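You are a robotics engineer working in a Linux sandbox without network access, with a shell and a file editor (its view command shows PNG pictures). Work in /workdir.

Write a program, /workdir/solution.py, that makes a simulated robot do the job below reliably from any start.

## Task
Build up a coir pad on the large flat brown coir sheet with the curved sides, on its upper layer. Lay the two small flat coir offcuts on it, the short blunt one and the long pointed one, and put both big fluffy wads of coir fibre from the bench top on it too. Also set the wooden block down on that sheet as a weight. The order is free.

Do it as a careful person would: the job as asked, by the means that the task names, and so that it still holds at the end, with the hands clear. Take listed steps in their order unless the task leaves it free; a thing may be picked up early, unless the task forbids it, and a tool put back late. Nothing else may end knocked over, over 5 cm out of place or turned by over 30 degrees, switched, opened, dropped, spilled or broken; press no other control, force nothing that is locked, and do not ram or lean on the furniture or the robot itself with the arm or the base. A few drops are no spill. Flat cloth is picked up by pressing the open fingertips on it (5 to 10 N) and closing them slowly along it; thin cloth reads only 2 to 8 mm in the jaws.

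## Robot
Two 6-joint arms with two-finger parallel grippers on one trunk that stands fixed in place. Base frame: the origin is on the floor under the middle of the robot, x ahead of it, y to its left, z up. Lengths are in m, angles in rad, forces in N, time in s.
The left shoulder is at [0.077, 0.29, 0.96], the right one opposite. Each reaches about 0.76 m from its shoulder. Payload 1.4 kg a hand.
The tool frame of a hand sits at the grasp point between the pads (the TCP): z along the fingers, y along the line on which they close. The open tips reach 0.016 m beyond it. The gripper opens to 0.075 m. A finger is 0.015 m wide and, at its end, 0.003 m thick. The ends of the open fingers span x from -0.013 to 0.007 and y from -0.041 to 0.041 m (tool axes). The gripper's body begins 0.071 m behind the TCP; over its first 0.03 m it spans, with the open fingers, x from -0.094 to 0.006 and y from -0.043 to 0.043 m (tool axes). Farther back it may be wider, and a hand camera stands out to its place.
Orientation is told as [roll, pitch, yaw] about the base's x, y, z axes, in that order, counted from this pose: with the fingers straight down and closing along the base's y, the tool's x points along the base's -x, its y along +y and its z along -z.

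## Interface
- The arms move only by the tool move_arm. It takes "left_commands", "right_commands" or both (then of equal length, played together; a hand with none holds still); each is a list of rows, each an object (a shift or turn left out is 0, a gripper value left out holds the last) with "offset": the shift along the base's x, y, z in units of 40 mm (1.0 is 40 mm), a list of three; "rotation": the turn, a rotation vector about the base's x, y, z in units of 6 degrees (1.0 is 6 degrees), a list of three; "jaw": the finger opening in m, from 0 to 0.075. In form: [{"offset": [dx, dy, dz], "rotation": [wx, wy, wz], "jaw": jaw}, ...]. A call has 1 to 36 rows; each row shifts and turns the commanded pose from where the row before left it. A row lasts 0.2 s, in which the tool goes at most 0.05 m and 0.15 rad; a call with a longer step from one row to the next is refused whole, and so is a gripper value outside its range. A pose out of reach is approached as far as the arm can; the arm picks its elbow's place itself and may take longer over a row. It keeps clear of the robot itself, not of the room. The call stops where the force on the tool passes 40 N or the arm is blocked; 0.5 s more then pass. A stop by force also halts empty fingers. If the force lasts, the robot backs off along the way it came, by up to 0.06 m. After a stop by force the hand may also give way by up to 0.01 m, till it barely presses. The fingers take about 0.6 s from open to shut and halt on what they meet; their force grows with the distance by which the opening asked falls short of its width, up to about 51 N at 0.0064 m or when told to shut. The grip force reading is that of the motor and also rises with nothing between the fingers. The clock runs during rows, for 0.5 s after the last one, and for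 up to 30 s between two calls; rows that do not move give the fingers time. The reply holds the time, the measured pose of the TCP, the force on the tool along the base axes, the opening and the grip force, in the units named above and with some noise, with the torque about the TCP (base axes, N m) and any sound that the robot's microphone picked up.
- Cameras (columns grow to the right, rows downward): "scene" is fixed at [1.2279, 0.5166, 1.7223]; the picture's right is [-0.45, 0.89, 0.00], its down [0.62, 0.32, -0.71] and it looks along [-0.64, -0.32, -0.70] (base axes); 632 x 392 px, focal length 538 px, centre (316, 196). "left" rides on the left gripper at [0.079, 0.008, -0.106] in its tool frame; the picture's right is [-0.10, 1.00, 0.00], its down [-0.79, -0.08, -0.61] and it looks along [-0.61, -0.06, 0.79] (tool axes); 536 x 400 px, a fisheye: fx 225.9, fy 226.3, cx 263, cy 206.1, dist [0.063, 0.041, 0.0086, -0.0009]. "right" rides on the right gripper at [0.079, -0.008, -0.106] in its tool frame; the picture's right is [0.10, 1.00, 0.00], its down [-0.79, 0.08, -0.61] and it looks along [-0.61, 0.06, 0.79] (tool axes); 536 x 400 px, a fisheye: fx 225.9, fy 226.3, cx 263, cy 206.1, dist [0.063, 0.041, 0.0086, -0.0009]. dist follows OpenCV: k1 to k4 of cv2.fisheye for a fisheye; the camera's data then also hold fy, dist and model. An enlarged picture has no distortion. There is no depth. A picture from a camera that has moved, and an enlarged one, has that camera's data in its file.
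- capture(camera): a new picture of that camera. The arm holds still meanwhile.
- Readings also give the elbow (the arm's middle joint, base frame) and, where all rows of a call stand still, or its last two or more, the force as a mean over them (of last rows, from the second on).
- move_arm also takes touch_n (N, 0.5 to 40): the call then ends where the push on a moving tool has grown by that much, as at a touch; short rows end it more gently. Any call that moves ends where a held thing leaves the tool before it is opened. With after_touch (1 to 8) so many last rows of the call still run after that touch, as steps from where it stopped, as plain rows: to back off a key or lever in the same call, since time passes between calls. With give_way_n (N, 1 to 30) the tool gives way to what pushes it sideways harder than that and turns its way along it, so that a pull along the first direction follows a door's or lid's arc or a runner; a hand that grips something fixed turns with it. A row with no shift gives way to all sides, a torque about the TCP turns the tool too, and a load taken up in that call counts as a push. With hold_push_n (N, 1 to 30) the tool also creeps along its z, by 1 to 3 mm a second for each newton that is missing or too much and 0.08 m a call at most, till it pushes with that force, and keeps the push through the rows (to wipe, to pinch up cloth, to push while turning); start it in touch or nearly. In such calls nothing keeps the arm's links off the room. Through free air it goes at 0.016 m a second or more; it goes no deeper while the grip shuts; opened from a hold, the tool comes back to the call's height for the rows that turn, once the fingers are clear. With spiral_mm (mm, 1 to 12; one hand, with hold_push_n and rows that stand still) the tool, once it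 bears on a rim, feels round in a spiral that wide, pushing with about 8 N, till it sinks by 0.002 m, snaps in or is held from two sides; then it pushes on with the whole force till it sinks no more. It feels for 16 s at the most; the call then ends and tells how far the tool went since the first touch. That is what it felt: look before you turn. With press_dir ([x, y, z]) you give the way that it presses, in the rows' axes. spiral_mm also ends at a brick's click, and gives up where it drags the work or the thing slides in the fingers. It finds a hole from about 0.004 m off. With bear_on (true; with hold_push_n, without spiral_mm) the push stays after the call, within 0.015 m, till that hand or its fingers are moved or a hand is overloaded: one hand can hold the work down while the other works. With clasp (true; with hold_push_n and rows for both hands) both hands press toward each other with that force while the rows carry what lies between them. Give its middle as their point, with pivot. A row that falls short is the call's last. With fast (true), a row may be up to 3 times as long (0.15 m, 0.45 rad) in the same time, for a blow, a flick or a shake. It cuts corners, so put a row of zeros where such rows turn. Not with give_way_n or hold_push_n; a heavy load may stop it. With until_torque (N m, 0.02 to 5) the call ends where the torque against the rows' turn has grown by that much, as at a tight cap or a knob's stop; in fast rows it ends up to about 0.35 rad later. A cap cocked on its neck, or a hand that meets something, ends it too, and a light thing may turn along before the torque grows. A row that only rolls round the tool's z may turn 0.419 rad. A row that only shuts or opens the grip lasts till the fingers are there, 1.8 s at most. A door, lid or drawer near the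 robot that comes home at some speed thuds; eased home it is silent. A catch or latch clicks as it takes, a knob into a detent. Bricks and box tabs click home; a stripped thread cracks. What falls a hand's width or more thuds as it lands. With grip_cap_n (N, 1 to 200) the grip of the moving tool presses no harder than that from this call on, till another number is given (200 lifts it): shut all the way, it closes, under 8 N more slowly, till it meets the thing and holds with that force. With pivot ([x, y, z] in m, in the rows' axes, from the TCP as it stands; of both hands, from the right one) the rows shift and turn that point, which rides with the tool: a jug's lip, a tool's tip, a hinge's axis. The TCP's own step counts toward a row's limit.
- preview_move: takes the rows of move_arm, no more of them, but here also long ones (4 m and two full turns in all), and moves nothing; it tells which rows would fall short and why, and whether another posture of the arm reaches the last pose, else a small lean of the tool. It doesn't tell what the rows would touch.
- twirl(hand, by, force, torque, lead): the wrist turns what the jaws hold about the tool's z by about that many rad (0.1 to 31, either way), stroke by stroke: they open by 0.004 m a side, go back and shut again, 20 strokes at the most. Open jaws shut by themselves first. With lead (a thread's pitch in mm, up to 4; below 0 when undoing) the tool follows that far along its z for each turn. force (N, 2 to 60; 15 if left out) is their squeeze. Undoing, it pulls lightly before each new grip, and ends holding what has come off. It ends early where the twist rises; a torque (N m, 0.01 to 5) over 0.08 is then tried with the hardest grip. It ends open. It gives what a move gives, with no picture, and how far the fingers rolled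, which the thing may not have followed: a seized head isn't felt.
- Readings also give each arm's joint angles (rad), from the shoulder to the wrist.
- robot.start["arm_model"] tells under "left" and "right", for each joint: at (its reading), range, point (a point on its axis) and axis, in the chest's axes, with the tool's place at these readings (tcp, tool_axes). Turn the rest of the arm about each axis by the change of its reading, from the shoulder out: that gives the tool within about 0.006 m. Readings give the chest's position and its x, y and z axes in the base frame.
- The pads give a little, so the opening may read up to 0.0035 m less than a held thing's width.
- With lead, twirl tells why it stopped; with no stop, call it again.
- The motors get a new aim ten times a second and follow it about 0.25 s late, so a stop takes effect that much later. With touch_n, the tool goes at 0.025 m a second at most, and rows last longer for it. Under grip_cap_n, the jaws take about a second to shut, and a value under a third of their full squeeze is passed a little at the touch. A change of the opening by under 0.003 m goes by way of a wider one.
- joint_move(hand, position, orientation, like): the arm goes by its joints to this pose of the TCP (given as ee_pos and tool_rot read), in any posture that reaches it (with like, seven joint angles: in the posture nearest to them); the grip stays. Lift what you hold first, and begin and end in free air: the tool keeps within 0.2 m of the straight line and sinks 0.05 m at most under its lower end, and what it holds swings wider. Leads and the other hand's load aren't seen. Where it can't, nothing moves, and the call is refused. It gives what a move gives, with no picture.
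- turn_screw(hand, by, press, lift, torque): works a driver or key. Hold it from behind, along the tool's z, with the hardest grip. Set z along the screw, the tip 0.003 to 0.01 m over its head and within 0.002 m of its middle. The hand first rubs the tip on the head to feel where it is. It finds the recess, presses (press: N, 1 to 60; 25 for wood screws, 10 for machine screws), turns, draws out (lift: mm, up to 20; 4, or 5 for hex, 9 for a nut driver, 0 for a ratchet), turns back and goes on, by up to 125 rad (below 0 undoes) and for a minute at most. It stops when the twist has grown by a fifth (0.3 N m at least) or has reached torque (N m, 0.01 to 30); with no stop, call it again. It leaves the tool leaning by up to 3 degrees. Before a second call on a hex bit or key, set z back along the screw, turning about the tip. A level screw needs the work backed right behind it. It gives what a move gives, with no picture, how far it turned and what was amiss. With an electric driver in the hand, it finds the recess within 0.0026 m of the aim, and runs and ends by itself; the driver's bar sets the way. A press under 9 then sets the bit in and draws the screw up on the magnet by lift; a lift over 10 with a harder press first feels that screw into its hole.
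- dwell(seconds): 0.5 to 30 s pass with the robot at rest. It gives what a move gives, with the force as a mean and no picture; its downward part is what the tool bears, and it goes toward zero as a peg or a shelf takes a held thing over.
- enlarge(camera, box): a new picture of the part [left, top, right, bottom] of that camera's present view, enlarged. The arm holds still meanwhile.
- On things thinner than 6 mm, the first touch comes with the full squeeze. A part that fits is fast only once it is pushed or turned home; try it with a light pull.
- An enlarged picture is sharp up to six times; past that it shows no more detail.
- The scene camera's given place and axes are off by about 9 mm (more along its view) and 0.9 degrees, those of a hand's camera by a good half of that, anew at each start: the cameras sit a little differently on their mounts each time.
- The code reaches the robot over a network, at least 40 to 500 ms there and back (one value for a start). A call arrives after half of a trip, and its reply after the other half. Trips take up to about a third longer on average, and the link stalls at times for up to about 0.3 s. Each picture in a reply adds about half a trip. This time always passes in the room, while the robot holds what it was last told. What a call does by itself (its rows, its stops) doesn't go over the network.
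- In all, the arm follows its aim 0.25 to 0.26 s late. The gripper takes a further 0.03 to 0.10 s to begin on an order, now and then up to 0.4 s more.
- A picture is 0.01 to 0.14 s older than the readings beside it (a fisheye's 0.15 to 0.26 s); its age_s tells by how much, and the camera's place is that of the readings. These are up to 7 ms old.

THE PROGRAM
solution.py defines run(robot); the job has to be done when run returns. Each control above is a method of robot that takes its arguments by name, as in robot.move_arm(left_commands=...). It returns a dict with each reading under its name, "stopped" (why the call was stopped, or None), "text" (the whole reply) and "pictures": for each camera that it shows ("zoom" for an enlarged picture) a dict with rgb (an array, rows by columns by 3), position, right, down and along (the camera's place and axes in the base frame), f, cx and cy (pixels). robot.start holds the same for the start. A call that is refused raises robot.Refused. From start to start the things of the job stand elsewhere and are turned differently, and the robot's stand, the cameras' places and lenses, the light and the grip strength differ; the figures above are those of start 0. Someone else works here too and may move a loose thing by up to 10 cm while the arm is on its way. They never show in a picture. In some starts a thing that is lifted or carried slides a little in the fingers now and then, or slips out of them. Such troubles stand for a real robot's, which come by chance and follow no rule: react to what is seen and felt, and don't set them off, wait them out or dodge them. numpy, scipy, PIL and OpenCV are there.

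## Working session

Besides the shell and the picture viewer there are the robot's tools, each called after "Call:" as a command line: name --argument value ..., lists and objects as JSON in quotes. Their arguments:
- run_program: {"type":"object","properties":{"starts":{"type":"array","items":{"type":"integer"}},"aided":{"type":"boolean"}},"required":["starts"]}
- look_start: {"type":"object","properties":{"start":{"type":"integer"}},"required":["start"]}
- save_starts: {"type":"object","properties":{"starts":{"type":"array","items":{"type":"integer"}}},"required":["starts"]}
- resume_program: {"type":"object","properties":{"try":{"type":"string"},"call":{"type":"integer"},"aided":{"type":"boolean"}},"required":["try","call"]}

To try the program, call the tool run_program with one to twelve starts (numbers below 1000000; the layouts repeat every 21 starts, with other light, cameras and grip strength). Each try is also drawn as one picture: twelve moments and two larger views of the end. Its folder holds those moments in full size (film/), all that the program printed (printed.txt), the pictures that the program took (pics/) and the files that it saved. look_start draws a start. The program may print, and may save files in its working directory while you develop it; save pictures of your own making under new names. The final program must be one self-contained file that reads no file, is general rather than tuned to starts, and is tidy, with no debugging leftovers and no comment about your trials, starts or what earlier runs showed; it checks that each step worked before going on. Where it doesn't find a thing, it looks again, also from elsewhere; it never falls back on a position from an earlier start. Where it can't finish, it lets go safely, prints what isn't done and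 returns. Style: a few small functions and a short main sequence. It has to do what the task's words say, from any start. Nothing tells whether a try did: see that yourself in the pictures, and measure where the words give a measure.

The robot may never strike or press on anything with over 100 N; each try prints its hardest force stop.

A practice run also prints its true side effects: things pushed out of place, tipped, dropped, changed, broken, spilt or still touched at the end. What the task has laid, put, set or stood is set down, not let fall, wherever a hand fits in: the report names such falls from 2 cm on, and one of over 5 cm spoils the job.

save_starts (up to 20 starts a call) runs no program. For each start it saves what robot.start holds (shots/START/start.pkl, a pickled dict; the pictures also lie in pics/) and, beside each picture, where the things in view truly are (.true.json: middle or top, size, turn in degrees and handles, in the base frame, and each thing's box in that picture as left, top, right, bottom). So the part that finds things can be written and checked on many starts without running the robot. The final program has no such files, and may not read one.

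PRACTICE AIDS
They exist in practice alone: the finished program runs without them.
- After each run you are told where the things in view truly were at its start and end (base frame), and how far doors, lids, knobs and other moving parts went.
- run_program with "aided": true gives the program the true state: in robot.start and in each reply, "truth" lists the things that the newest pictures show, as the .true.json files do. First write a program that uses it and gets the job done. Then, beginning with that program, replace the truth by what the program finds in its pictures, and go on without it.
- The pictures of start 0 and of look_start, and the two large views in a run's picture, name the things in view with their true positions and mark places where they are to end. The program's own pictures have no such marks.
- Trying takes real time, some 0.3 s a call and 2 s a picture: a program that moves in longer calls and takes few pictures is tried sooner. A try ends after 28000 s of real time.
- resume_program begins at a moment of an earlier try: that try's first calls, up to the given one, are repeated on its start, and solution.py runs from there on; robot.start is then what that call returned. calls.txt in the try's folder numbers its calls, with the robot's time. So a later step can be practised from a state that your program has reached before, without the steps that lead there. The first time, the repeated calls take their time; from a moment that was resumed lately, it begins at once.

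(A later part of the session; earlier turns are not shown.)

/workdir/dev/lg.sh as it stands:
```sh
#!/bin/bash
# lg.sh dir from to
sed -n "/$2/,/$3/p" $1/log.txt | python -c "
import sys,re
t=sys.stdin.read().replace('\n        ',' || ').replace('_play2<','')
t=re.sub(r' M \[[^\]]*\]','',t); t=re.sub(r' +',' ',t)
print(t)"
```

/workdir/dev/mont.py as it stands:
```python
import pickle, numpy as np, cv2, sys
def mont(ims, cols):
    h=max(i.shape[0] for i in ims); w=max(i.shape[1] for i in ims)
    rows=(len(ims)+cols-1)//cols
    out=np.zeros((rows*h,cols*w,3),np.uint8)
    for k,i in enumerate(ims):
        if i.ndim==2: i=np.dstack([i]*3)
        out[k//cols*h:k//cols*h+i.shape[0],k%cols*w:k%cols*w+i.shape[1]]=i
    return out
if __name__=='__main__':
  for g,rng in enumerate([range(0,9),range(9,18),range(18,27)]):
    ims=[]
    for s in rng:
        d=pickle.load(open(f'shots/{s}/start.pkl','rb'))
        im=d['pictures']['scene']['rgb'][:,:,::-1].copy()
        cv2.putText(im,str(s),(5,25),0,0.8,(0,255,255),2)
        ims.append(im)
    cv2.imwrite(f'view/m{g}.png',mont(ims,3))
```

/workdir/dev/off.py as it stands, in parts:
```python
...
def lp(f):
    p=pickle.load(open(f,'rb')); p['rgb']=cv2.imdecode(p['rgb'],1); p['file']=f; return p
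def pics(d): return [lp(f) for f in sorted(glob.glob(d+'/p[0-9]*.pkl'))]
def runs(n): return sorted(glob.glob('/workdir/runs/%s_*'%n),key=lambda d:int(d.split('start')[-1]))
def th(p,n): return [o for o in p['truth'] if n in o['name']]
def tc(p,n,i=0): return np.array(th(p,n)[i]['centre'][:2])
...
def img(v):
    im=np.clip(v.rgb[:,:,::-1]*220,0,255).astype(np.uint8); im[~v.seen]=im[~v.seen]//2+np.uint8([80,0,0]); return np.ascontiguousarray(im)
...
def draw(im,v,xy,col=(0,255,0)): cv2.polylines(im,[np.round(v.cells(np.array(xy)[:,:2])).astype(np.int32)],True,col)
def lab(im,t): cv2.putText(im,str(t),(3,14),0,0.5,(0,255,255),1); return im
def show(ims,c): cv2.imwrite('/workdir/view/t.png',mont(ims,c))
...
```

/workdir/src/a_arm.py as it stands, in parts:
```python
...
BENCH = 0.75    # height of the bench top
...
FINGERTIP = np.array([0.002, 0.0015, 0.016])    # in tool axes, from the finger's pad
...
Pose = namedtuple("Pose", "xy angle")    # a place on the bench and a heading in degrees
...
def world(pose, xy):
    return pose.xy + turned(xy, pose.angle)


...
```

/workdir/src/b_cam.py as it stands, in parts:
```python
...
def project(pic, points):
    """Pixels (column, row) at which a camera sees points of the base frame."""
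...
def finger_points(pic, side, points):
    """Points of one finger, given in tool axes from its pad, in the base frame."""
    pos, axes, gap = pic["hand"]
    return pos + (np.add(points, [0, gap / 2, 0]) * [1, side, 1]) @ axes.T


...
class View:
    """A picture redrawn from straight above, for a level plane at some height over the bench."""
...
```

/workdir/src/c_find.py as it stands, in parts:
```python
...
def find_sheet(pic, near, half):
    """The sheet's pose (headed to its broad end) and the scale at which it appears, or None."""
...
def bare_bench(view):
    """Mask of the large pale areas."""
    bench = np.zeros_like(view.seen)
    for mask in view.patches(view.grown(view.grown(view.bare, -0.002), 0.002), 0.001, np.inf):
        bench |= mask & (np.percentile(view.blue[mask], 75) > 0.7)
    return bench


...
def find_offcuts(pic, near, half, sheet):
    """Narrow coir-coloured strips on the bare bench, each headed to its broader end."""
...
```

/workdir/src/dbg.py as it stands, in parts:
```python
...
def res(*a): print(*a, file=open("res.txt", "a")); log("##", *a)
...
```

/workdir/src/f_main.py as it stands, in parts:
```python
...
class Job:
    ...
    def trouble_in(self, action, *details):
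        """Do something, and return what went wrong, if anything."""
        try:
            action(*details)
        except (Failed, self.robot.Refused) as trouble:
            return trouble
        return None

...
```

Call:
run_program --starts '[42,44,48,50,53,54,55,57]' --aided true

```text
start 42: the program ran to its end; ended at 322 s after 189 calls; force stops 0; side effects: none; picture: runs/028_start42/film.png
truly, at the start (base frame, m): narrow coir offcut middle [0.48, -0.25, 0.751], its own corners [[0.438, -0.246, 0.751], [0.45, -0.277, 0.751], [0.518, -0.253, 0.751], [0.514, -0.226, 0.751]], 100% lying open; pale coir ply middle [0.515, -0.029, 0.752], its own corners [[0.346, 0.035, 0.752], [0.349, -0.064, 0.752], [0.682, -0.126, 0.752], [0.687, 0.057, 0.752]], 100% lying open; pointed coir offcut middle [0.367, -0.182, 0.751], its own corners [[0.289, -0.184, 0.751], [0.289, -0.19, 0.751], [0.447, -0.183, 0.751], [0.442, -0.154, 0.751]], 100% lying open; coir wad middle [0.483, 0.163, 0.77]; coir wad middle [0.651, 0.182, 0.763]; wooden pressing block middle [0.641, 0.409, 0.77], turned -167.0 degrees; long coir sheet middle [0.525, -0.029, 0.751], its own corners [[0.326, 0.036, 0.751], [0.328, -0.064, 0.751], [0.722, -0.126, 0.751], [0.729, 0.054, 0.751]], 100% lying open; stapler arm middle [0.445, 0.598, 0.788], turned to -0.0 degrees (shut 0.0, open 5.0)
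truly, at the end (base frame, m): narrow coir offcut middle [0.366, -0.032, 0.763], its own corners [[0.359, -0.063, 0.753], [0.389, -0.052, 0.762], [0.378, -0.003, 0.753], [0.351, 0.001, 0.753]], 100% lying open; pale coir ply middle [0.513, -0.043, 0.752], its own corners [[0.34, 0.008, 0.752], [0.35, -0.09, 0.752], [0.687, -0.129, 0.752], [0.679, 0.055, 0.752]], 100% lying open; pointed coir offcut middle [0.509, -0.11, 0.764], its own corners [[0.448, -0.081, 0.753], [0.445, -0.085, 0.753], [0.555, -0.139, 0.753], [0.564, -0.111, 0.753]], 93% lying open; coir wad middle [0.445, -0.038, 0.772]; coir wad middle [0.639, -0.045, 0.765]; wooden pressing block middle [0.539, -0.024, 0.772], turned 107.0 degrees; stapler arm middle [0.445, 0.598, 0.788], turned to -0.0 degrees (shut 0.0, open 5.0); black stapler middle [0.445, 0.6, 0.77], turned -82.0 degrees; plywood glue board middle [0.62, 0.585, 0.754], turned -90.0 degrees
truly, parts that move: stapler arm turns from 0 (shut) to 5 (open) degrees: -0 at the start, -0 to -0 on the way, -0 at the end

start 44: the program ran to its end; ended at 570 s after 410 calls; force stops 0; side effects: none; picture: runs/028_start44/film.png
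truly, at the start (base frame, m): narrow coir offcut middle [0.38, -0.25, 0.751], its own corners [[0.338, -0.245, 0.751], [0.35, -0.277, 0.751], [0.418, -0.253, 0.751], [0.414, -0.226, 0.751]], 100% lying open; pale coir ply middle [0.415, -0.029, 0.752], its own corners [[0.246, 0.035, 0.752], [0.249, -0.064, 0.752], [0.582, -0.126, 0.752], [0.587, 0.057, 0.752]], 100% lying open; pointed coir offcut middle [0.267, -0.182, 0.751], its own corners [[0.189, -0.184, 0.751], [0.189, -0.19, 0.751], [0.347, -0.183, 0.751], [0.342, -0.154, 0.751]], 100% lying open; coir wad middle [0.383, 0.163, 0.77]; coir wad middle [0.551, 0.182, 0.763]; wooden pressing block middle [0.453, 0.349, 0.77], turned 103.0 degrees; long coir sheet middle [0.425, -0.029, 0.751], its own corners [[0.226, 0.036, 0.751], [0.228, -0.064, 0.751], [0.622, -0.126, 0.751], [0.629, 0.054, 0.751]], 100% lying open; stapler arm middle [0.345, 0.598, 0.788], turned to -0.0 degrees (shut 0.0, open 5.0); black stapler middle [0.345, 0.6, 0.77], turned -82.0 degrees
truly, at the end (base frame, m): narrow coir offcut middle [0.282, -0.038, 0.763], its own corners [[0.269, -0.065, 0.753], [0.302, -0.059, 0.753], [0.291, -0.013, 0.753], [0.263, -0.014, 0.754]], 82% lying open; pale coir ply middle [0.411, -0.043, 0.752], its own corners [[0.238, 0.009, 0.752], [0.248, -0.089, 0.752], [0.584, -0.129, 0.752], [0.577, 0.055, 0.752]], 100% lying open; pointed coir offcut middle [0.401, -0.107, 0.757], its own corners [[0.336, -0.076, 0.753], [0.333, -0.08, 0.753], [0.463, -0.142, 0.753], [0.472, -0.114, 0.753]], 100% lying open; coir wad middle [0.347, -0.032, 0.773]; coir wad middle [0.576, -0.015, 0.765]; wooden pressing block middle [0.484, -0.035, 0.772], turned 111.0 degrees; stapler arm middle [0.345, 0.598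, 0.788], turned to -0.0 degrees (shut 0.0, open 5.0); black stapler middle [0.345, 0.6, 0.77], turned -82.0 degrees; plywood glue board middle [0.52, 0.585, 0.754], turned -90.0 degrees; wooden stirring stick middle [0.51, 0.685, 0.753], turned 2.0 degrees
truly, parts that move: stapler arm turns from 0 (shut) to 5 (open) degrees: -0 at the start, -0 to -0 on the way, -0 at the end

start 48: the program ran to its end; ended at 329 s after 198 calls; force stops 0; side effects: none; picture: runs/028_start48/film.png
truly, at the start (base frame, m): narrow coir offcut middle [0.43, -0.25, 0.751], its own corners [[0.388, -0.246, 0.751], [0.4, -0.277, 0.751], [0.468, -0.253, 0.751], [0.464, -0.226, 0.751]], 100% lying open; pale coir ply middle [0.465, -0.029, 0.752], its own corners [[0.296, 0.035, 0.752], [0.299, -0.064, 0.752], [0.632, -0.126, 0.752], [0.637, 0.057, 0.752]], 100% lying open; pointed coir offcut middle [0.317, -0.182, 0.751], its own corners [[0.239, -0.184, 0.751], [0.239, -0.19, 0.751], [0.397, -0.183, 0.751], [0.392, -0.154, 0.751]], 100% lying open; coir wad middle [0.433, 0.163, 0.77]; coir wad middle [0.601, 0.182, 0.763]; wooden pressing block middle [0.633, 0.322, 0.77], turned -40.0 degrees; long coir sheet middle [0.475, -0.029, 0.751], its own corners [[0.276, 0.036, 0.751], [0.278, -0.064, 0.751], [0.672, -0.126, 0.751], [0.679, 0.054, 0.751]], 100% lying open
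truly, at the end (base frame, m): narrow coir offcut middle [0.335, -0.037, 0.765], its own corners [[0.322, -0.063, 0.753], [0.355, -0.057, 0.754], [0.345, -0.015, 0.753], [0.319, -0.012, 0.757]], 82% lying open; pale coir ply middle [0.467, -0.039, 0.752], its own corners [[0.295, 0.014, 0.752], [0.303, -0.084, 0.752], [0.64, -0.126, 0.752], [0.634, 0.058, 0.752]], 100% lying open; pointed coir offcut middle [0.457, -0.098, 0.76], its own corners [[0.387, -0.082, 0.754], [0.385, -0.087, 0.753], [0.521, -0.117, 0.753], [0.524, -0.088, 0.755]], 100% lying open; coir wad middle [0.392, -0.031, 0.772]; coir wad middle [0.584, -0.037, 0.765]; wooden pressing block middle [0.49, -0.03, 0.772], turned -76.0 degrees; stapler arm middle [0.395, 0.598, 0.788], turned to -0.0 degrees (shut 0.0, open 5.0); black stapler middle [0.395, 0.6, 0.77], turned -82.0 degrees; plywood glue board middle [0.57, 0.585, 0.754], turned -90.0 degrees
truly, parts that move: stapler arm turns from 0 (shut) to 5 (open) degrees: -0 at the start, -0 to -0 on the way, -0 at the end

start 50: the program ran to its end; ended at 314 s after 189 calls; force stops 0; side effects: none; picture: runs/028_start50/film.png
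truly, at the start (base frame, m): narrow coir offcut middle [0.43, -0.3, 0.751], its own corners [[0.388, -0.295, 0.751], [0.4, -0.327, 0.751], [0.468, -0.303, 0.751], [0.464, -0.276, 0.751]], 100% lying open; pale coir ply middle [0.465, -0.079, 0.752], its own corners [[0.296, -0.015, 0.752], [0.299, -0.114, 0.752], [0.632, -0.176, 0.752], [0.637, 0.007, 0.752]], 100% lying open; pointed coir offcut middle [0.317, -0.232, 0.751], its own corners [[0.239, -0.234, 0.751], [0.239, -0.24, 0.751], [0.397, -0.233, 0.751], [0.392, -0.204, 0.751]], 100% lying open; coir wad middle [0.433, 0.113, 0.77]; coir wad middle [0.601, 0.132, 0.763]; wooden pressing block middle [0.456, 0.347, 0.77], turned 159.0 degrees; long coir sheet middle [0.475, -0.079, 0.751], its own corners [[0.276, -0.014, 0.751], [0.278, -0.114, 0.751], [0.672, -0.176, 0.751], [0.679, 0.004, 0.751]], 100% lying open
truly, at the end (base frame, m): narrow coir offcut middle [0.341, -0.071, 0.762], its own corners [[0.326, -0.099, 0.753], [0.36, -0.096, 0.753], [0.352, -0.045, 0.753], [0.325, -0.044, 0.754]], 89% lying open; pale coir ply middle [0.468, -0.083, 0.752], its own corners [[0.297, -0.025, 0.752], [0.303, -0.123, 0.752], [0.637, -0.175, 0.752], [0.637, 0.009, 0.752]], 100% lying open; pointed coir offcut middle [0.453, -0.128, 0.764], its own corners [[0.394, -0.096, 0.754], [0.391, -0.1, 0.753], [0.502, -0.154, 0.753], [0.509, -0.126, 0.759]], 100% lying open; coir wad middle [0.391, -0.056, 0.781]; coir wad middle [0.586, -0.092, 0.765]; wooden pressing block middle [0.478, -0.066, 0.772], turned 112.0 degrees; stapler arm middle [0.395, 0.548, 0.788], turned to -0.0 degrees (shut 0.0, open 5.0); black stapler middle [0.395, 0.55, 0.77], turned -82.0 degrees; plywood glue board middle [0.57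, 0.535, 0.754], turned -90.0 degrees; wooden stirring stick middle [0.56, 0.635, 0.753], turned 2.0 degrees; long coir sheet middle [0.478, -0.082, 0.751], its own corners [[0.277, -0.024, 0.751], [0.282, -0.124, 0.751], [0.677, -0.173, 0.751], [0.679, 0.007, 0.751]], 100% lying open
truly, parts that move: stapler arm turns from 0 (shut) to 5 (open) degrees: -0 at the start, -0 to -0 on the way, -0 at the end

start 53: the program ran to its end; ended at 1145 s after 701 calls; force stops 0; side effects: none; picture: runs/028_start53/film.png
truly, at the start (base frame, m): narrow coir offcut middle [0.38, -0.3, 0.751], its own corners [[0.338, -0.295, 0.751], [0.35, -0.327, 0.751], [0.418, -0.303, 0.751], [0.414, -0.276, 0.751]], 100% lying open; pale coir ply middle [0.415, -0.079, 0.752], its own corners [[0.246, -0.015, 0.752], [0.249, -0.114, 0.752], [0.582, -0.176, 0.752], [0.587, 0.007, 0.752]], 100% lying open; pointed coir offcut middle [0.267, -0.232, 0.751], its own corners [[0.189, -0.234, 0.751], [0.189, -0.24, 0.751], [0.347, -0.233, 0.751], [0.342, -0.204, 0.751]], 100% lying open; coir wad middle [0.383, 0.113, 0.77]; coir wad middle [0.551, 0.132, 0.763]; wooden pressing block middle [0.563, 0.332, 0.77], turned -6.0 degrees; long coir sheet middle [0.425, -0.079, 0.751], its own corners [[0.226, -0.014, 0.751], [0.228, -0.114, 0.751], [0.622, -0.176, 0.751], [0.629, 0.004, 0.751]], 100% lying open
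truly, at the end (base frame, m): narrow coir offcut middle [0.38, -0.3, 0.751], its own corners [[0.338, -0.295, 0.751], [0.35, -0.327, 0.751], [0.418, -0.303, 0.751], [0.414, -0.276, 0.751]], 100% lying open; pale coir ply middle [0.415, -0.079, 0.752], its own corners [[0.246, -0.016, 0.752], [0.249, -0.115, 0.752], [0.582, -0.176, 0.752], [0.588, 0.007, 0.752]], 100% lying open; pointed coir offcut middle [0.267, -0.232, 0.751], its own corners [[0.189, -0.234, 0.751], [0.189, -0.24, 0.751], [0.347, -0.233, 0.751], [0.342, -0.204, 0.751]], 100% lying open; coir wad middle [0.341, -0.058, 0.772]; coir wad middle [0.543, -0.084, 0.765]; wooden pressing block middle [0.44, -0.067, 0.772], turned -80.0 degrees; stapler arm middle [0.345, 0.548, 0.788], turned to -0.0 degrees (shut 0.0, open 5.0); black stapler middle [0.345, 0.55, 0.77], turned -82.0 degrees; plywood glue board middle [0.52, 0.535, 0.754], turned -90.0 degrees; wooden stirring stick middle [0.51, 0.635, 0.753], turned 2.0 degrees; long coir sheet middle [0.426, -0.079, 0.751], its own corners [[0.226, -0.015, 0.751], [0.228, -0.115, 0.751], [0.622, -0.176, 0.751], [0.629, 0.004, 0.751]], 100% lying open; kitchen scale middle [0.43, 0.76, 0.759], turned 90.0 degrees
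truly, parts that move: stapler arm turns from 0 (shut) to 5 (open) degrees: -0 at the start, -0 to -0 on the way, -0 at the end
Not done: the first offcut (it is not in the fingers).
Not done: the second offcut (it is not in the fingers).

start 54: the program ran to its end; ended at 531 s after 322 calls; force stops 0; side effects: none; picture: runs/028_start54/film.png
truly, at the start (base frame, m): narrow coir offcut middle [0.38, -0.3, 0.751], its own corners [[0.338, -0.296, 0.751], [0.35, -0.327, 0.751], [0.418, -0.303, 0.751], [0.414, -0.276, 0.751]], 100% lying open; pale coir ply middle [0.415, -0.079, 0.752], its own corners [[0.246, -0.015, 0.752], [0.249, -0.114, 0.752], [0.582, -0.176, 0.752], [0.587, 0.007, 0.752]], 100% lying open; pointed coir offcut middle [0.267, -0.232, 0.751], its own corners [[0.189, -0.234, 0.751], [0.189, -0.24, 0.751], [0.347, -0.233, 0.751], [0.342, -0.204, 0.751]], 100% lying open; coir wad middle [0.383, 0.113, 0.77]; coir wad middle [0.551, 0.132, 0.763]; wooden pressing block middle [0.477, 0.357, 0.77], turned -114.0 degrees; long coir sheet middle [0.425, -0.079, 0.751], its own corners [[0.226, -0.014, 0.751], [0.228, -0.114, 0.751], [0.622, -0.176, 0.751], [0.629, 0.004, 0.751]], 100% lying open; stapler arm middle [0.345, 0.548, 0.788], turned to -0.0 degrees (shut 0.0, open 5.0)
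truly, at the end (base frame, m): narrow coir offcut middle [0.285, -0.074, 0.761], its own corners [[0.272, -0.109, 0.753], [0.305, -0.104, 0.753], [0.295, -0.044, 0.754], [0.267, -0.044, 0.753]], 100% lying open; pale coir ply middle [0.415, -0.079, 0.752], its own corners [[0.246, -0.015, 0.752], [0.249, -0.114, 0.752], [0.582, -0.176, 0.752], [0.587, 0.007, 0.752]], 100% lying open; pointed coir offcut middle [0.4, -0.122, 0.765], its own corners [[0.339, -0.097, 0.753], [0.336, -0.101, 0.753], [0.447, -0.149, 0.753], [0.456, -0.121, 0.753]], 99% lying open; coir wad middle [0.383, 0.113, 0.77]; coir wad middle [0.551, 0.132, 0.763]; wooden pressing block middle [0.477, 0.357, 0.77], turned -114.0 degrees; stapler arm middle [0.345, 0.548, 0.788], turned to -0.0 degrees (shut 0.0, open 5.0); black stapler middle [0.345, 0.55, 0.77], turned -82.0 degrees; plywood glue board middle [0.52, 0.535, 0.754], turned -90.0 degrees; wooden stirring stick middle [0.51, 0.635, 0.753], turned 2.0 degrees; long coir sheet middle [0.425, -0.079, 0.751], its own corners [[0.226, -0.014, 0.751], [0.228, -0.114, 0.751], [0.622, -0.176, 0.751], [0.629, 0.004, 0.751]], 100% lying open; kitchen scale middle [0.43, 0.76, 0.759], turned 90.0 degrees
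truly, parts that move: stapler arm turns from 0 (shut) to 5 (open) degrees: -0 at the start, -0 to -0 on the way, -0 at the end
Not done: the first wad (out of the left arm's reach).
Not done: the second wad (out of the left arm's reach).
Not done: the block (out of the left arm's reach).

start 55: the program ran to its end; ended at 287 s after 191 calls; force stops 0; side effects: none; picture: runs/028_start55/film.png
truly, at the start (base frame, m): narrow coir offcut middle [0.43, -0.35, 0.751], its own corners [[0.388, -0.346, 0.751], [0.4, -0.377, 0.751], [0.468, -0.353, 0.751], [0.464, -0.326, 0.751]], 100% lying open; pale coir ply middle [0.465, -0.129, 0.752], its own corners [[0.296, -0.065, 0.752], [0.299, -0.164, 0.752], [0.632, -0.226, 0.752], [0.637, -0.043, 0.752]], 100% lying open; pointed coir offcut middle [0.317, -0.282, 0.751], its own corners [[0.239, -0.284, 0.751], [0.239, -0.29, 0.751], [0.397, -0.283, 0.751], [0.392, -0.254, 0.751]], 100% lying open; coir wad middle [0.433, 0.063, 0.77]; coir wad middle [0.601, 0.082, 0.763]; wooden pressing block middle [0.486, 0.295, 0.77], turned -170.0 degrees; long coir sheet middle [0.475, -0.129, 0.751], its own corners [[0.276, -0.064, 0.751], [0.278, -0.164, 0.751], [0.672, -0.226, 0.751], [0.679, -0.046, 0.751]], 100% lying open
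truly, at the end (base frame, m): narrow coir offcut middle [0.34, -0.13, 0.761], its own corners [[0.323, -0.158, 0.753], [0.357, -0.157, 0.753], [0.352, -0.104, 0.753], [0.325, -0.101, 0.754]], 87% lying open; pale coir ply middle [0.465, -0.136, 0.752], its own corners [[0.294, -0.079, 0.752], [0.301, -0.178, 0.752], [0.636, -0.227, 0.752], [0.634, -0.043, 0.752]], 100% lying open; pointed coir offcut middle [0.454, -0.189, 0.765], its own corners [[0.391, -0.167, 0.753], [0.388, -0.172, 0.753], [0.503, -0.212, 0.753], [0.509, -0.183, 0.753]], 94% lying open; coir wad middle [0.384, -0.118, 0.782]; coir wad middle [0.588, -0.144, 0.765]; wooden pressing block middle [0.476, -0.12, 0.772], turned 102.0 degrees; stapler arm middle [0.395, 0.498, 0.788], turned to -0.0 degrees (shut 0.0, open 5.0); black stapler middle [0.395, 0.5, 0.77], turned -82.0 degrees; plywood glue board middle [0.57, 0.485, 0.754], turned -90.0 degrees; wooden stirring stick middle [0.56, 0.585, 0.753], turned 2.0 degrees; long coir sheet middle [0.475, -0.136, 0.751], its own corners [[0.274, -0.079, 0.751], [0.28, -0.179, 0.751], [0.676, -0.225, 0.751], [0.675, -0.044, 0.751]], 100% lying open; kitchen scale middle [0.48, 0.71, 0.759], turned 90.0 degrees
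truly, parts that move: stapler arm turns from 0 (shut) to 5 (open) degrees: -0 at the start, -0 to -0 on the way, -0 at the end

start 57: the program ran to its end; ended at 388 s after 222 calls; force stops 0; side effects: none; picture: runs/028_start57/film.png
truly, at the start (base frame, m): narrow coir offcut middle [0.38, -0.3, 0.751], its own corners [[0.338, -0.296, 0.751], [0.35, -0.327, 0.751], [0.418, -0.303, 0.751], [0.414, -0.276, 0.751]], 100% lying open; pale coir ply middle [0.415, -0.079, 0.752], its own corners [[0.246, -0.015, 0.752], [0.249, -0.114, 0.752], [0.582, -0.176, 0.752], [0.587, 0.007, 0.752]], 100% lying open; pointed coir offcut middle [0.267, -0.232, 0.751], its own corners [[0.189, -0.234, 0.751], [0.189, -0.24, 0.751], [0.347, -0.233, 0.751], [0.342, -0.204, 0.751]], 100% lying open; coir wad middle [0.383, 0.113, 0.77]; coir wad middle [0.551, 0.132, 0.763]; wooden pressing block middle [0.591, 0.273, 0.77], turned 85.0 degrees; long coir sheet middle [0.425, -0.079, 0.751], its own corners [[0.226, -0.014, 0.751], [0.228, -0.114, 0.751], [0.622, -0.176, 0.751], [0.629, 0.004, 0.751]], 100% lying open
truly, at the end (base frame, m): narrow coir offcut middle [0.276, -0.06, 0.764], its own corners [[0.259, -0.085, 0.753], [0.292, -0.085, 0.753], [0.29, -0.039, 0.753], [0.264, -0.032, 0.758]], 78% lying open; pale coir ply middle [0.408, -0.08, 0.752], its own corners [[0.239, -0.017, 0.752], [0.242, -0.116, 0.752], [0.575, -0.177, 0.752], [0.58, 0.007, 0.752]], 100% lying open; pointed coir offcut middle [0.394, -0.134, 0.765], its own corners [[0.333, -0.106, 0.754], [0.33, -0.11, 0.753], [0.443, -0.161, 0.753], [0.451, -0.133, 0.756]], 94% lying open; coir wad middle [0.332, -0.058, 0.773]; coir wad middle [0.523, -0.09,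 0.765]; wooden pressing block middle [0.428, -0.071, 0.772], turned 99.0 degrees; stapler arm middle [0.345, 0.548, 0.788], turned to -0.0 degrees (shut 0.0, open 5.0); black stapler middle [0.345, 0.55, 0.77], turned -82.0 degrees; plywood glue board middle [0.52, 0.535, 0.754], turned -90.0 degrees; wooden stirring stick middle [0.51, 0.635, 0.753], turned 2.0 degrees; long coir sheet middle [0.419, -0.08, 0.751], its own corners [[0.219, -0.016, 0.751], [0.221, -0.116, 0.751], [0.616, -0.177, 0.751], [0.622, 0.004, 0.751]], 100% lying open; kitchen scale middle [0.43, 0.76, 0.759], turned 90.0 degrees
truly, parts that move: stapler arm turns from 0 (shut) to 5 (open) degrees: -0 at the start, -0 to -0 on the way, -0 at the end
```

```bash
cd /workdir; cat > dev/rs.sh <<'E'
#!/bin/bash
for d in /workdir/runs/$1_*; do echo "== ${d##*/}: tries $(grep -o 'tries [0-9]*' $d/res.txt | cut -d' ' -f2 | tr '\n' ' ')"; grep FAILED $d/res.txt | grep -v "check_" | sed 's/<trouble_in.*_attempt2//; s/<trouble_in[^ ]*//' | cut -c1-150 | head -12; tail -1 $d/res.txt | sed 's/.* ply/   ply/'; done
E
chmod +x dev/rs.sh; dev/rs.sh 028
```

```text
== 028_start42: tries 1 1 1 1 1 
   ply 513,-43 4 | poi -9,-67,12 0.93 | nar -146,21,11 1.00 | wad -67,10,20 | wad 126,-11,13 | blo 27,17,20 y107 t0
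== 028_start44: tries 1 7 1 1 1 
   FAILED p17 choose<lay_offcut it is not to be seen
   FAILED p25 choose<lay_offcut it is not to be seen
   FAILED p38 home_in<lay_offcut it was lost from sight
   FAILED p54 home_in<lay_offcut it was lost from sight
   FAILED p62 choose<lay_offcut it is not to be seen
   FAILED p70 choose<lay_offcut it is not to be seen
   FAILED p89 check<move<leave_block<set_block stopped in row 4 (left hand): the arm was blocked; the commanded pose is now the measured one
   ply 411,-43 4 | poi -14,-63,5 1.00 | nar -128,14,11 0.82 | wad -63,15,21 | wad 167,17,13 | blo 73,3,20 y111 t0
== 028_start48: tries 1 1 1 1 1 
   ply 467,-39 4 | poi -14,-58,8 1.00 | nar -132,10,13 0.82 | wad -74,13,20 | wad 117,-5,13 | blo 24,8,20 y-76 t0
== 028_start50: tries 1 1 1 1 1 
   ply 468,-83 2 | poi -16,-44,12 1.00 | nar -127,16,10 0.89 | wad -76,29,29 | wad 118,-13,13 | blo 11,17,20 y112 t0
== 028_start53: tries 10 10 1 1 1 
   FAILED p6 check<grip<_grip2<pinch<lay_offcut it is not in the fingers
   FAILED p9 check<grip<_grip2<pinch<lay_offcut it is not in the fingers
   FAILED p12 check<grip<_grip2<pinch<lay_offcut it is not in the fingers
   FAILED p15 check<grip<_grip2<pinch<lay_offcut it is not in the fingers
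   FAILED p18 check<grip<_grip2<pinch<lay_offcut it is not in the fingers
   FAILED p21 check<grip<_grip2<pinch<lay_offcut it is not in the fingers
   FAILED p24 check<grip<_grip2<pinch<lay_offcut it is not in the fingers
   FAILED p27 check<grip<_grip2<pinch<lay_offcut it is not in the fingers
   FAILED p30 check<grip<_grip2<pinch<lay_offcut it is not in the fingers
   FAILED p33 check<grip<_grip2<pinch<lay_offcut it is not in the fingers
   FAILED p36 check<grip<_grip2<pinch<lay_offcut it is not in the fingers
   FAILED p39 check<grip<_grip2<pinch<lay_offcut it is not in the fingers
   ply 415,-79 0 | poi -148,-153,-1 1.00 | nar -36,-221,-1 1.00 | wad -74,21,20 | wad 128,-5,13 | blo 25,12,20 y-80 t0
== 028_start54: tries 1 1 10 10 10 
   FAILED p21 leaning<look<search<put_wad out of the left arm's reach
   FAILED p23 leaning<look<search<put_wad out of the left arm's reach
   FAILED p25 leaning<look<search<put_wad out of the left arm's reach
   FAILED p27 leaning<look<search<put_wad out of the left arm's reach
   FAILED p29 leaning<look<search<put_wad out of the left arm's reach
   FAILED p31 leaning<look<search<put_wad out of the left arm's reach
   FAILED p33 leaning<look<search<put_wad out of the left arm's reach
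   FAILED p35 leaning<look<search<put_wad out of the left arm's reach
   FAILED p37 leaning<look<search<put_wad out of the left arm's reach
   FAILED p39 leaning<look<search<put_wad out of the left arm's reach
   FAILED p41 leaning<look<search<put_wad out of the left arm's reach
   FAILED p43 leaning<look<search<put_wad out of the left arm's reach
   ply 415,-79 0 | poi -15,-43,13 0.99 | nar -130,5,9 1.00 | wad -32,192,18 | wad 136,211,11 | blo 62,436,18 y-114 t0
== 028_start55: tries 1 1 1 1 1 
   ply 465,-136 2 | poi -13,-53,13 0.94 | nar -125,11,9 0.87 | wad -80,21,30 | wad 123,-13,13 | blo 12,16,20 y102 t0
== 028_start57: tries 1 2 1 1 1 
   FAILED p9 check<grip<_grip2<pinch<lay_offcut it is not in the fingers
   ply 408,-80 0 | poi -14,-54,13 0.94 | nar -132,21,12 0.78 | wad -76,22,21 | wad 115,-11,13 | blo 20,9,20 y99 t0
```

```bash
cd /workdir && dev/lg.sh runs/028_start53 'picture 5 ' 'FAILED p6' | cut -c1-170; echo; grep -n "picture\|FAILED" runs/028_start54/log.txt | sed -n 11,26p | cut -c1-120; grep -B2 "^picture" runs/028_start54/log.txt | grep "^l" | head -10 | cut -c1-90; cd dev; cat > t9.py <<'E'
from off import *
ims=[]
for a in sys.argv[2:]:
    d,*ns=a.split(':')
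    for n in ns:
        p=lp('../runs/%s/p%03d.pkl'%(d,int(n))); im=np.ascontiguousarray(p['rgb'][:,:,::-1])
        for side in (-1,1): cv2.circle(im,tuple(project(p,finger_points(p,side,FINGERTIP)).astype(int).tolist()),3,(0,0,255),-1)
        for o in p['truth'] or []:
            if 'own_corners' in o: cv2.polylines(im,[project(p,np.array(o['own_corners'])).astype(np.int32)],True,(0,255,0))
        ims.append(lab(cv2.resize(im,None,fx=.7,fy=.7),d[-7:]+' '+n))
show(ims,int(sys.argv[1]))
E
python t9.py 4 028_start53:1:2:4:6 028_start54:12:13:14:15 028_start44:8:9:13:30
```

```text
picture 5 _picture2<look<search
r move<via<travel 6 t 25.9 293,-266,862 [97.6 0.1 0.3] F [3.7, 0.3, -0.4] g 0.075 0.1 || ply 415,-79 0 | pointed 267,-232,751 low 751 
r move<travel<look 1 t 27.0 293,-262,835 [97.3 -0.4 -0.2] F [0.6, 1.0, 3.1] g 0.075 0.0 || ply 415,-79 0 | pointed 267,-232,751 low 751 
picture 6 _picture2<look<home_in
r move<pinch<lay_offcut 2 t 30.4 302,-260,808 [102.5 3.7 0.4] F [-2.9, -1.0, 1.6] g 0.075 0.0 || ply 415,-79 0 | pointed 267,-232,751 low 751 
r move<pinch<lay_offcut 1 t 31.4 313,-261,780 [103. 2.1 0.1] F [0.2, 0.0, 2.5] g 0.075 0.1 || ply 415,-79 0 | pointed 267,-232,751 low 751 
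r move<pinch<lay_offcut 1 t 32.5 310,-263,779 [102.7 3. 0.2] F [2.2, 1.1, 0.5] g 0.075 0.0 || ply 415,-79 0 | pointed 267,-232,751 low 751 
r press<pinch<lay_offcut 10 t 35.4 310,-263,754 [102.7 3.1 0.2] F [-1.2, 0.5, 7.7] g 0.0748 0.0 || ply 415,-79 0 | pointed 267,-232,751 low 751 
r press<level_fingertips<pinch 2 t 36.6 310,-263,754 [102.8 2.6 0.4] F [-0.3, 0.5, 10.4] g 0.0748 0.1 || ply 415,-79 0 | pointed 267,-232,751 low 751 
r press<level_fingertips<pinch 2 t 37.9 309,-263,753 [102.7 1.4 0.2] F [-0.5, 0.6, 10.2] g 0.0748 0.0 || ply 415,-79 0 | pointed 267,-232,751 low 751 
r press<level_fingertips<pinch 2 t 39.1 309,-264,751 [102.9 0. 0.2] F [-0.5, 1.4, 8.8] g 0.0748 0.0 || ply 415,-79 0 | pointed 267,-232,751 low 751 
r press<level_fingertips<pinch 2 t 40.4 309,-264,752 [102.9 -0.9 0.4] F [2.6, 2.5, 9.8] g 0.075 0.1 || ply 415,-79 0 | pointed 267,-232,751 low 751 
r press<level_fingertips<pinch 2 t 41.7 309,-264,752 [102.9 -1.8 0.3] F [1.5, 2.1, 10.2] g 0.075 0.1 || ply 415,-79 0 | pointed 267,-232,751 low 751 
r press<level_fingertips<pinch 2 t 43.0 309,-264,752 [102.9 -1.1 0.4] F [-2.9, 1.5, 9.3] g 0.075 0.1 || ply 415,-79 0 | pointed 267,-232,751 low 751 
r press<level_fingertips<pinch 2 t 44.2 309,-264,752 [102.9 -0.9 0.4] F [-1.5, -0.3, 9.6] g 0.075 0.1 || ply 415,-79 0 | pointed 267,-232,751 low 751 
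r press<level_fingertips<pinch 2 t 45.5 309,-264,751 [102.9 -0.1 0.3] F [-3.4, 1.8, 8.7] g 0.0748 0.0 || ply 415,-79 0 | pointed 267,-232,751 low 751 
r press<pinch<lay_offcut 5 t 47.4 309,-263,751 [102.9 -0.1 0.3] F [-1.5, 0.9, 5.9] g 0.0748 0.0 || ply 415,-79 0 | pointed 267,-232,751 low 751 
r press<stroke<pinch 16 t 51.4 310,-264,751 [102.9 -0.1 0.4] F [-1.9, 1.0, 7.4] g 0.03 0.6 || ply 415,-79 0 | pointed 267,-232,751 low 751 
r press<stroke<pinch 10 t 54.4 310,-263,751 [102.8 -0.2 0.5] F [-0.7, 1.6, 6.9] g 0.0 43.9 || ply 415,-79 0 | pointed 267,-232,751 low 751 
r grip<_grip2<pinch 3 t 55.8 310,-263,751 [102.8 -0.2 0.5] F [0.2, 1.3, 6.7] g 0.0 44.6 || ply 415,-79 0 | pointed 267,-232,751 low 751 
## FAILED p6 check<grip<_grip2<pinch<lay_offcut it is not in the fingers


136:picture 11 _picture2<look<search
139:picture 12 _picture2<look<search
145:picture 13 _picture2<look<calibrate
148:picture 14 _picture2<look<calibrate
151:picture 15 _picture2<look<calibrate
154:picture 16 _picture2<look<calibrate
157:picture 17 _picture2<look<calibrate
160:picture 18 _picture2<look<calibrate
163:picture 19 _picture2<look<view_sheet
166:picture 20 _picture2<look<view_sheet
169:picture 21 _picture2<look<search
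170:##    FAILED p21 leaning<look<search<put_wad<trouble_in out of the left arm's reach
175:picture 22 _picture2<look<view_sheet
176:##    FAILED p22 check_wad<trouble_in<attempt<_attempt2<work it is not to be seen on the sheet
179:picture 23 _picture2<look<search
180:##    FAILED p23 leaning<look<search<put_wad<trouble_in out of the left arm's reach
l move<travel<look 15 t 153.1 344,-36,913 [-89.8   0.   -0.5] F [-7.5, 9.7, -2.1] M [-0.05
l move<travel<look 4 t 156.3 459,-12,906 [-89.4  11.7  -8.9] F [-3.2, 2.7, 0.9] M [0.05, 0
l move<travel<look 4 t 159.9 346,-16,879 [-90.1  -0.7   1.1] F [-4.6, 5.1, -1.6] M [0.03, 
l move<travel<look 5 t 163.3 465,-1,897 [-88.8  10.2  -8.2] F [-6.7, 7.1, -1.8] M [-0.02, 
l move<travel<look 5 t 166.9 339,-48,935 [-90.7   1.8  -2.1] F [2.4, -3.3, 1.2] M [0.02, -
l move<travel<look 4 t 170.1 444,-23,928 [-88.3  12.9 -11.2] F [6.9, -9.5, 2.0] M [0.01, 0
l move<travel<look 3 t 173.4 383,-43,970 [-89.5   9.2  -9.5] F [2.9, -1.0, 0.4] M [-0.02, 
l move<travel<look 1 t 176.1 381,-41,972 [-89.3   8.4  -9. ] F [-6.0, 8.2, -4.3] M [-0.02,
l move<travel<look 10 t 180.7 302,-308,902 [-82.7  16.4 -49.1] F [1.0, -4.2, 0.6] M [0.12,
l move<travel<look 10 t 187.6 417,-58,946 [-87.9  14.1 -14.7] F [-4.6, 5.1, -3.8] M [-0.08
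```

View /workdir/view/t.png

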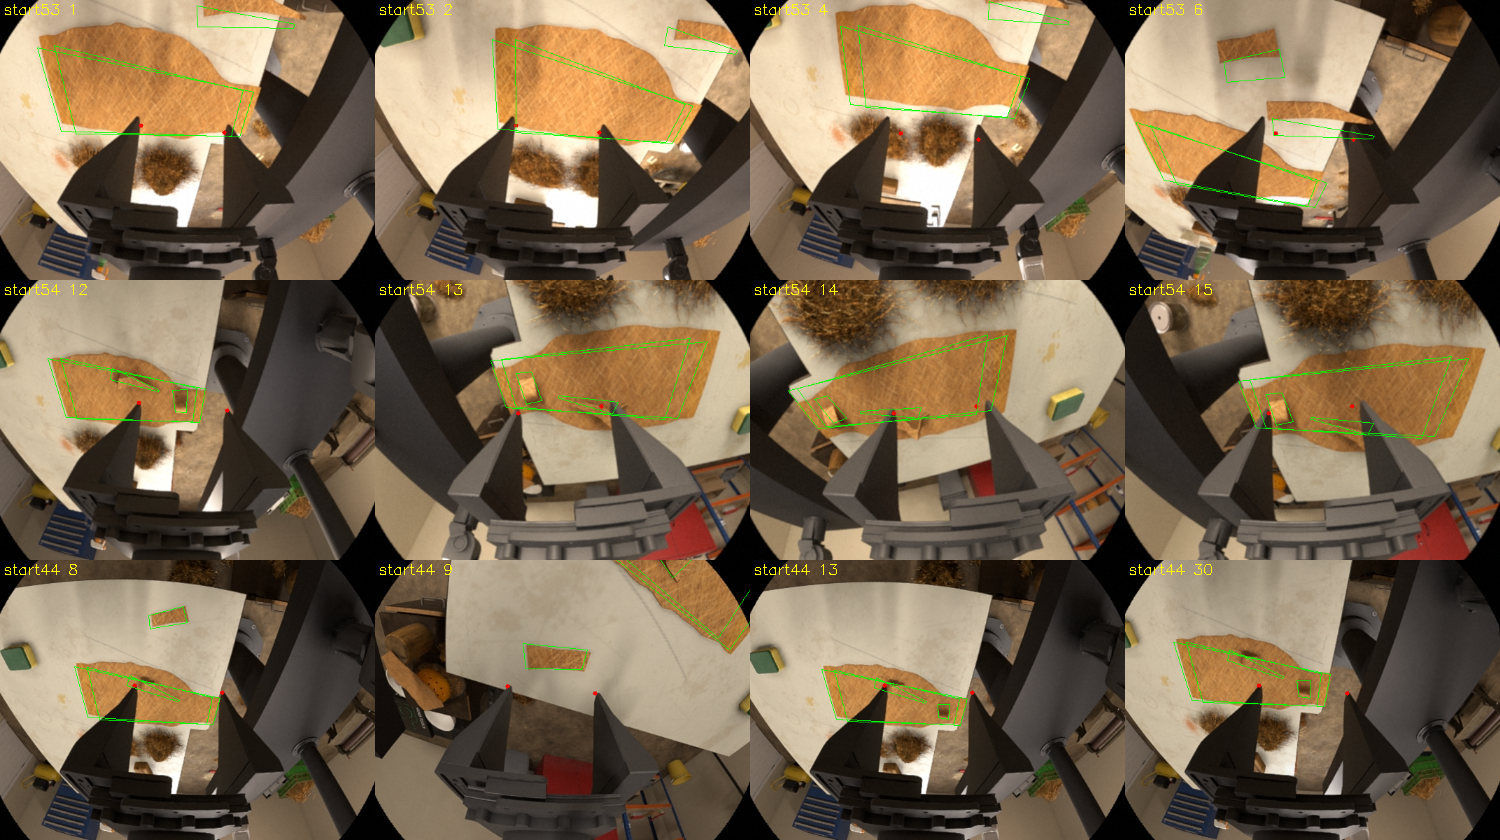

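```bash
cd /workdir && grep "FAILED" runs/028_start44/res.txt | cut -c1-130 | head -8; dev/lg.sh runs/028_start44 'put_wad1 tries' 'set_block1 tries' | grep -v "look\|picture" | cut -c1-190; cd dev; cat > t8.py <<'E'
from off import *
ims=[]
for d in runs('028')+[ '../runs/c18_start7']:
  for i,p in enumerate(pics(d)[:60]):
    if p['side']!='right' or not ('search' in p['who'] or 'c18' in d and i==3): continue
    pos,ax,_=p['hand']; c=(pos+ax[:,2]*(pos[2]-BENCH)/-ax[2,2])[:2]; S=Pose(tc(p,'coir ply'),0)
    V=[q for q in pics(d)[:i] if 'view_sheet' in q['who']]
    if V: S=find_sheet(V[-1],S.xy,0.4)[0]
    F=[s for s in find_offcuts(p,c,0.3,S) if not any(np.linalg.norm(s.xy-o['centre'][:2])<0.055 and o['top_z']<0.752 for o in th(p,'offcut'))]
    if F and len(ims)<7 or 'c18' in d:
        v=View(p,c,0.3); im=img(v); b=bare_bench(v); im[b]=im[b]*np.array([.7,1,.7])
        for s in F: draw(im,v,cv2.convexHull(world(s,s.points).astype(np.float32))[:,0],(0,0,255))
        ims.append(lab(im,p['file'][-16:]))
show(ims,4)
E
python t8.py
```

```text
   FAILED p12 check_offcut<trouble_in<attempt<_attempt2<work it is still on the bench
   FAILED p17 choose<lay_offcut<trouble_in<attempt<_attempt2 it is not to be seen
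   FAILED p20 check_offcut<trouble_in<attempt<_attempt2<work it is still on the bench
   FAILED p25 choose<lay_offcut<trouble_in<attempt<_attempt2 it is not to be seen
   FAILED p28 check_offcut<trouble_in<attempt<_attempt2<work it is still on the bench
   FAILED p38 home_in<lay_offcut<trouble_in<attempt<_attempt2 it was lost from sight
   FAILED p41 check_offcut<trouble_in<attempt<_attempt2<work it is still on the bench
   FAILED p54 home_in<lay_offcut<trouble_in<attempt<_attempt2 it was lost from sight
## put_wad1 tries 1 t 456.9 p81 ply 416,-41 4 | poi -9,-52,5 1.00 | nar -128,14,11 0.80 | wad -63,16,21 | wad 151,212,11 | blo 66,386,18 y103 t0
l move<via<travel 9 t 471.2 522,168,864 [-22.3 20.8 -23.4] F [6.1, -1.4, 0.5] g 0.0748 0.1 || ply 416,-41 4 | coir wad 551,182,763 low 753 
l move<travel<take_wad 2 t 472.3 517,164,809 [-22.8 22.2 -20.2] F [2.4, -0.4, 1.8] g 0.0748 0.1 || ply 416,-41 4 | coir wad 551,182,763 low 753 
l press<take_wad<put_wad 20 t 477.0 518,164,774 [-22.8 22.5 -20.2] F [-2.8, 0.5, 9.9] g 0.0745 0.1 || ply 416,-41 4 | coir wad 551,182,763 low 753 
l press<take_wad<put_wad 4 t 478.5 518,164,774 [-22.8 22.6 -20.2] F [-2.0, 0.3, 8.4] g 0.0745 0.0 || ply 416,-41 4 | coir wad 551,182,763 low 753 
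l press<stroke<take_wad 23 t 485.0 528,166,764 [-21.7 24.9 -22.6] F [-4.2, 1.5, 7.4] g 0.0112 8.9 || ply 416,-41 4 | coir wad 553,177,767 low 764 
l grip<_grip2<take_wad 3 t 486.5 528,165,764 [-21.6 24.9 -22.7] F [-2.9, 0.8, 7.1] g 0.0063 25.2 || ply 416,-41 4 | coir wad 554,177,768 low 766 
## grip 0.0063 528,165,764 [-22. 25. -23.]
l move<via<rise 9 t 488.9 512,167,852 [-23.2 23.2 -18.5] F [2.3, -1.2, -2.8] g 0.006 23.7 || ply 416,-41 4 | coir wad 539,179,840 low 827 
l move<via<rise 3 t 490.2 528,162,885 [-21.8 23.5 -22.6] F [5.0, -2.4, -0.9] g 0.006 23.9 || ply 416,-41 4 | coir wad 555,173,874 low 864 
l move<via<put_wad 10 t 492.9 505,-18,896 [-74.7 23.1 -20. ] F [-3.5, 2.3, -0.4] g 0.006 24.0 || ply 416,-41 4 | coir wad 535,-34,886 low 874 
l move<leave_wad<put_wad 10 t 495.6 503,-23,791 [-75.5 22.3 -20.4] F [4.6, -3.7, -0.7] g 0.006 23.1 || ply 416,-41 4 | coir wad 534,-38,779 low 768 
## release 0.006 503,-23,791 [-76. 22. -20.]
l release<_release2<leave_wad 8 t 497.8 484,-26,784 [-76.9 21.3 -19.1] F [5.9, -5.0, -2.0] g 0.0545 0.0 || ply 416,-41 4 | coir wad 534,-37,765 low 755 
l move<via<leave_wad 4 t 499.3 476,-28,823 [-75.1 21.9 -20. ] F [7.5, -6.6, -1.3] g 0.0745 0.0 || ply 416,-41 4 | coir wad 534,-37,765 low 756 
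l leave_wad<put_wad<trouble_in 3 t 505.0 474,-27,823 [-74.9 21.7 -19.8] F [-0.9, 1.0, -2.4] g 0.0007 0.0 || ply 416,-41 4 | coir wad 534,-37,765 low 756 
l move<via<rise 2 t 506.1 474,-28,857 [-75.2 21.7 -19.8] F [-1.0, 1.8, -2.9] g 0.0007 0.1 || ply 416,-41 4 | coir wad 534,-37,765 low 756 
## put_wad2 tries 1 t 512.9 p86 ply 416,-41 4 | poi -9,-52,5 1.00 | nar -128,14,11 0.80 | wad -63,16,21 | wad 118,-5,13 | blo 67,386,18 y103 t0
l move<via<travel 7 t 522.6 449,363,859 [-76.8 -2.5 -22.6] F [-4.8, -2.1, 0.9] g 0.075 0.1 || ply 416,-41 4 | wooden p 453,349,770 low 750 0
l move<travel<set_block 2 t 523.9 447,360,821 [-76.9 -0.2 -23.9] F [0.5, -0.4, 1.8] g 0.075 0.1 || ply 416,-41 4 | wooden p 453,349,770 low 750 0
l move<take_block<set_block 1 t 526.2 446,360,810 [-76.8 0.2 -24.2] F [-0.3, -0.5, 1.9] g 0.075 0.0 || ply 416,-41 4 | wooden p 453,349,770 low 750 0
l move<take_block<set_block 4 t 527.8 450,360,779 [-76.5 0.1 -24.2] F [0.2, 0.2, 2.1] g 0.075 0.1 || ply 416,-41 4 | wooden p 453,349,770 low 750 0
l move<take_block<set_block 1 t 528.7 446,360,775 [-76.6 -0.2 -24.2] F [0.7, -0.3, 1.8] g 0.075 0.1 || ply 416,-41 4 | wooden p 453,349,770 low 750 0
l grip<_grip2<take_block 3 t 530.2 446,359,775 [-76.6 -0.1 -24.2] F [-0.8, -0.1, 1.5] g 0.058 55.3 || ply 416,-41 4 | wooden p 452,349,770 low 750 0
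## grip 0.058 446,359,775 [-77. -0. -24.]
l move<via<rise 3 t 532.0 437,357,799 [-76.5 -2. -24.1] F [-1.0, 0.1, -0.7] g 0.0573 55.1 || ply 416,-41 4 | wooden p 443,347,771 low 750 0
l move<via<leave_block 14 t 535.5 402,94,814 [-75.5 0.9 -24.6] F [-0.8, 2.3, -0.9] g 0.057 53.9 || ply 416,-41 4 | wooden p 410,83,782 low 760 3
l move<leave_block<set_block 6 t 537.4 433,-9,813 [-75.4 0.9 -24.8] F [-5.6, 4.8, -1.4] g 0.057 53.9 || ply 416,-41 4 | wooden p 441,-21,781 low 759 3
l move<leave_block<set_block 1 t 538.3 429,-9,811 [-74.9 -0.1 -23.7] F [-7.4, 6.0, -1.3] g 0.057 53.7 || ply 416,-41 4 | wooden p 436,-20,779 low 756 3
l move<leave_block<set_block 3 t 539.6 436,-16,804 [-75.5 0.9 -26.4] F [-0.6, 0.7, 5.6] g 0.057 54.3 || ply 417,-42 4 | wooden p 444,-31,773 low 752 3
l move<leave_block<set_block 3 t 540.8 444,-27,803 [-75.8 2.1 -29.5] F [-0.2, 0.2, 7.0] g 0.057 53.6 || ply 417,-42 4 | wooden p 452,-43,774 low 752 4
l move<leave_block<set_block 3 t 542.3 464,-16,802 [-73.8 6.8 -28.5] F [-1.8, 4.3, 10.1] g 0.057 54.6 || ply 415,-42 5 | wooden p 478,-30,776 low 751 9
l move<leave_block<set_block 4 t 544.3 472,-16,806 [-73.7 8.3 -28.3] F [1.0, -0.5, 1.2] g 0.057 54.1 stopped in row 4 (left hand): the arm was blocked; the commanded pose is now the measured
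## FAILED p89 check<move<leave_block<set_block<trouble_in stopped in row 4 (left hand): the arm was blocked; the commanded pose is now the measured one
l press<let_go<trouble_in 30 t 551.0 475,-21,805 [-73.8 8.6 -29.8] F [-0.2, 0.1, 3.3] g 0.057 53.9 || ply 412,-42 4 | wooden p 488,-33,777 low 752 10
l press<let_go<trouble_in 30 t 557.7 477,-22,804 [-73.8 8.8 -30.2] F [-0.8, 0.9, 3.8] g 0.057 54.4 || ply 412,-42 4 | wooden p 489,-35,777 low 752 10
## release 0.057 477,-22,804 [-74. 9. -30.]
l release<_release2<let_go 8 t 560.2 472,-18,796 [-73.9 8.1 -29. ] F [0.3, 0.1, 2.5] g 0.0731 0.7 || ply 412,-42 4 | wooden p 489,-35,772 low 752 0
l move<via<rise 3 t 561.5 462,-12,839 [-74. 6.4 -26.5] F [-1.2, 1.3, -2.9] g 0.0731 0.0 || ply 411,-43 4 | wooden p 484,-35,772 low 752 0
l move<via<rise 1 t 562.4 470,-18,857 [-74. 7.5 -28.4] F [-0.9, 0.8, -3.8] g 0.0731 0.0 || ply 411,-43 4 | wooden p 484,-35,772 low 752 0
## set_block1 tries 1 t 565.4 p90 ply 411,-43 4 | poi -14,-63,5 1.00 | nar -128,14,11 0.82 | wad -63,15,21 | wad 167,17,13 | blo 73,3,20 y111 t0
```

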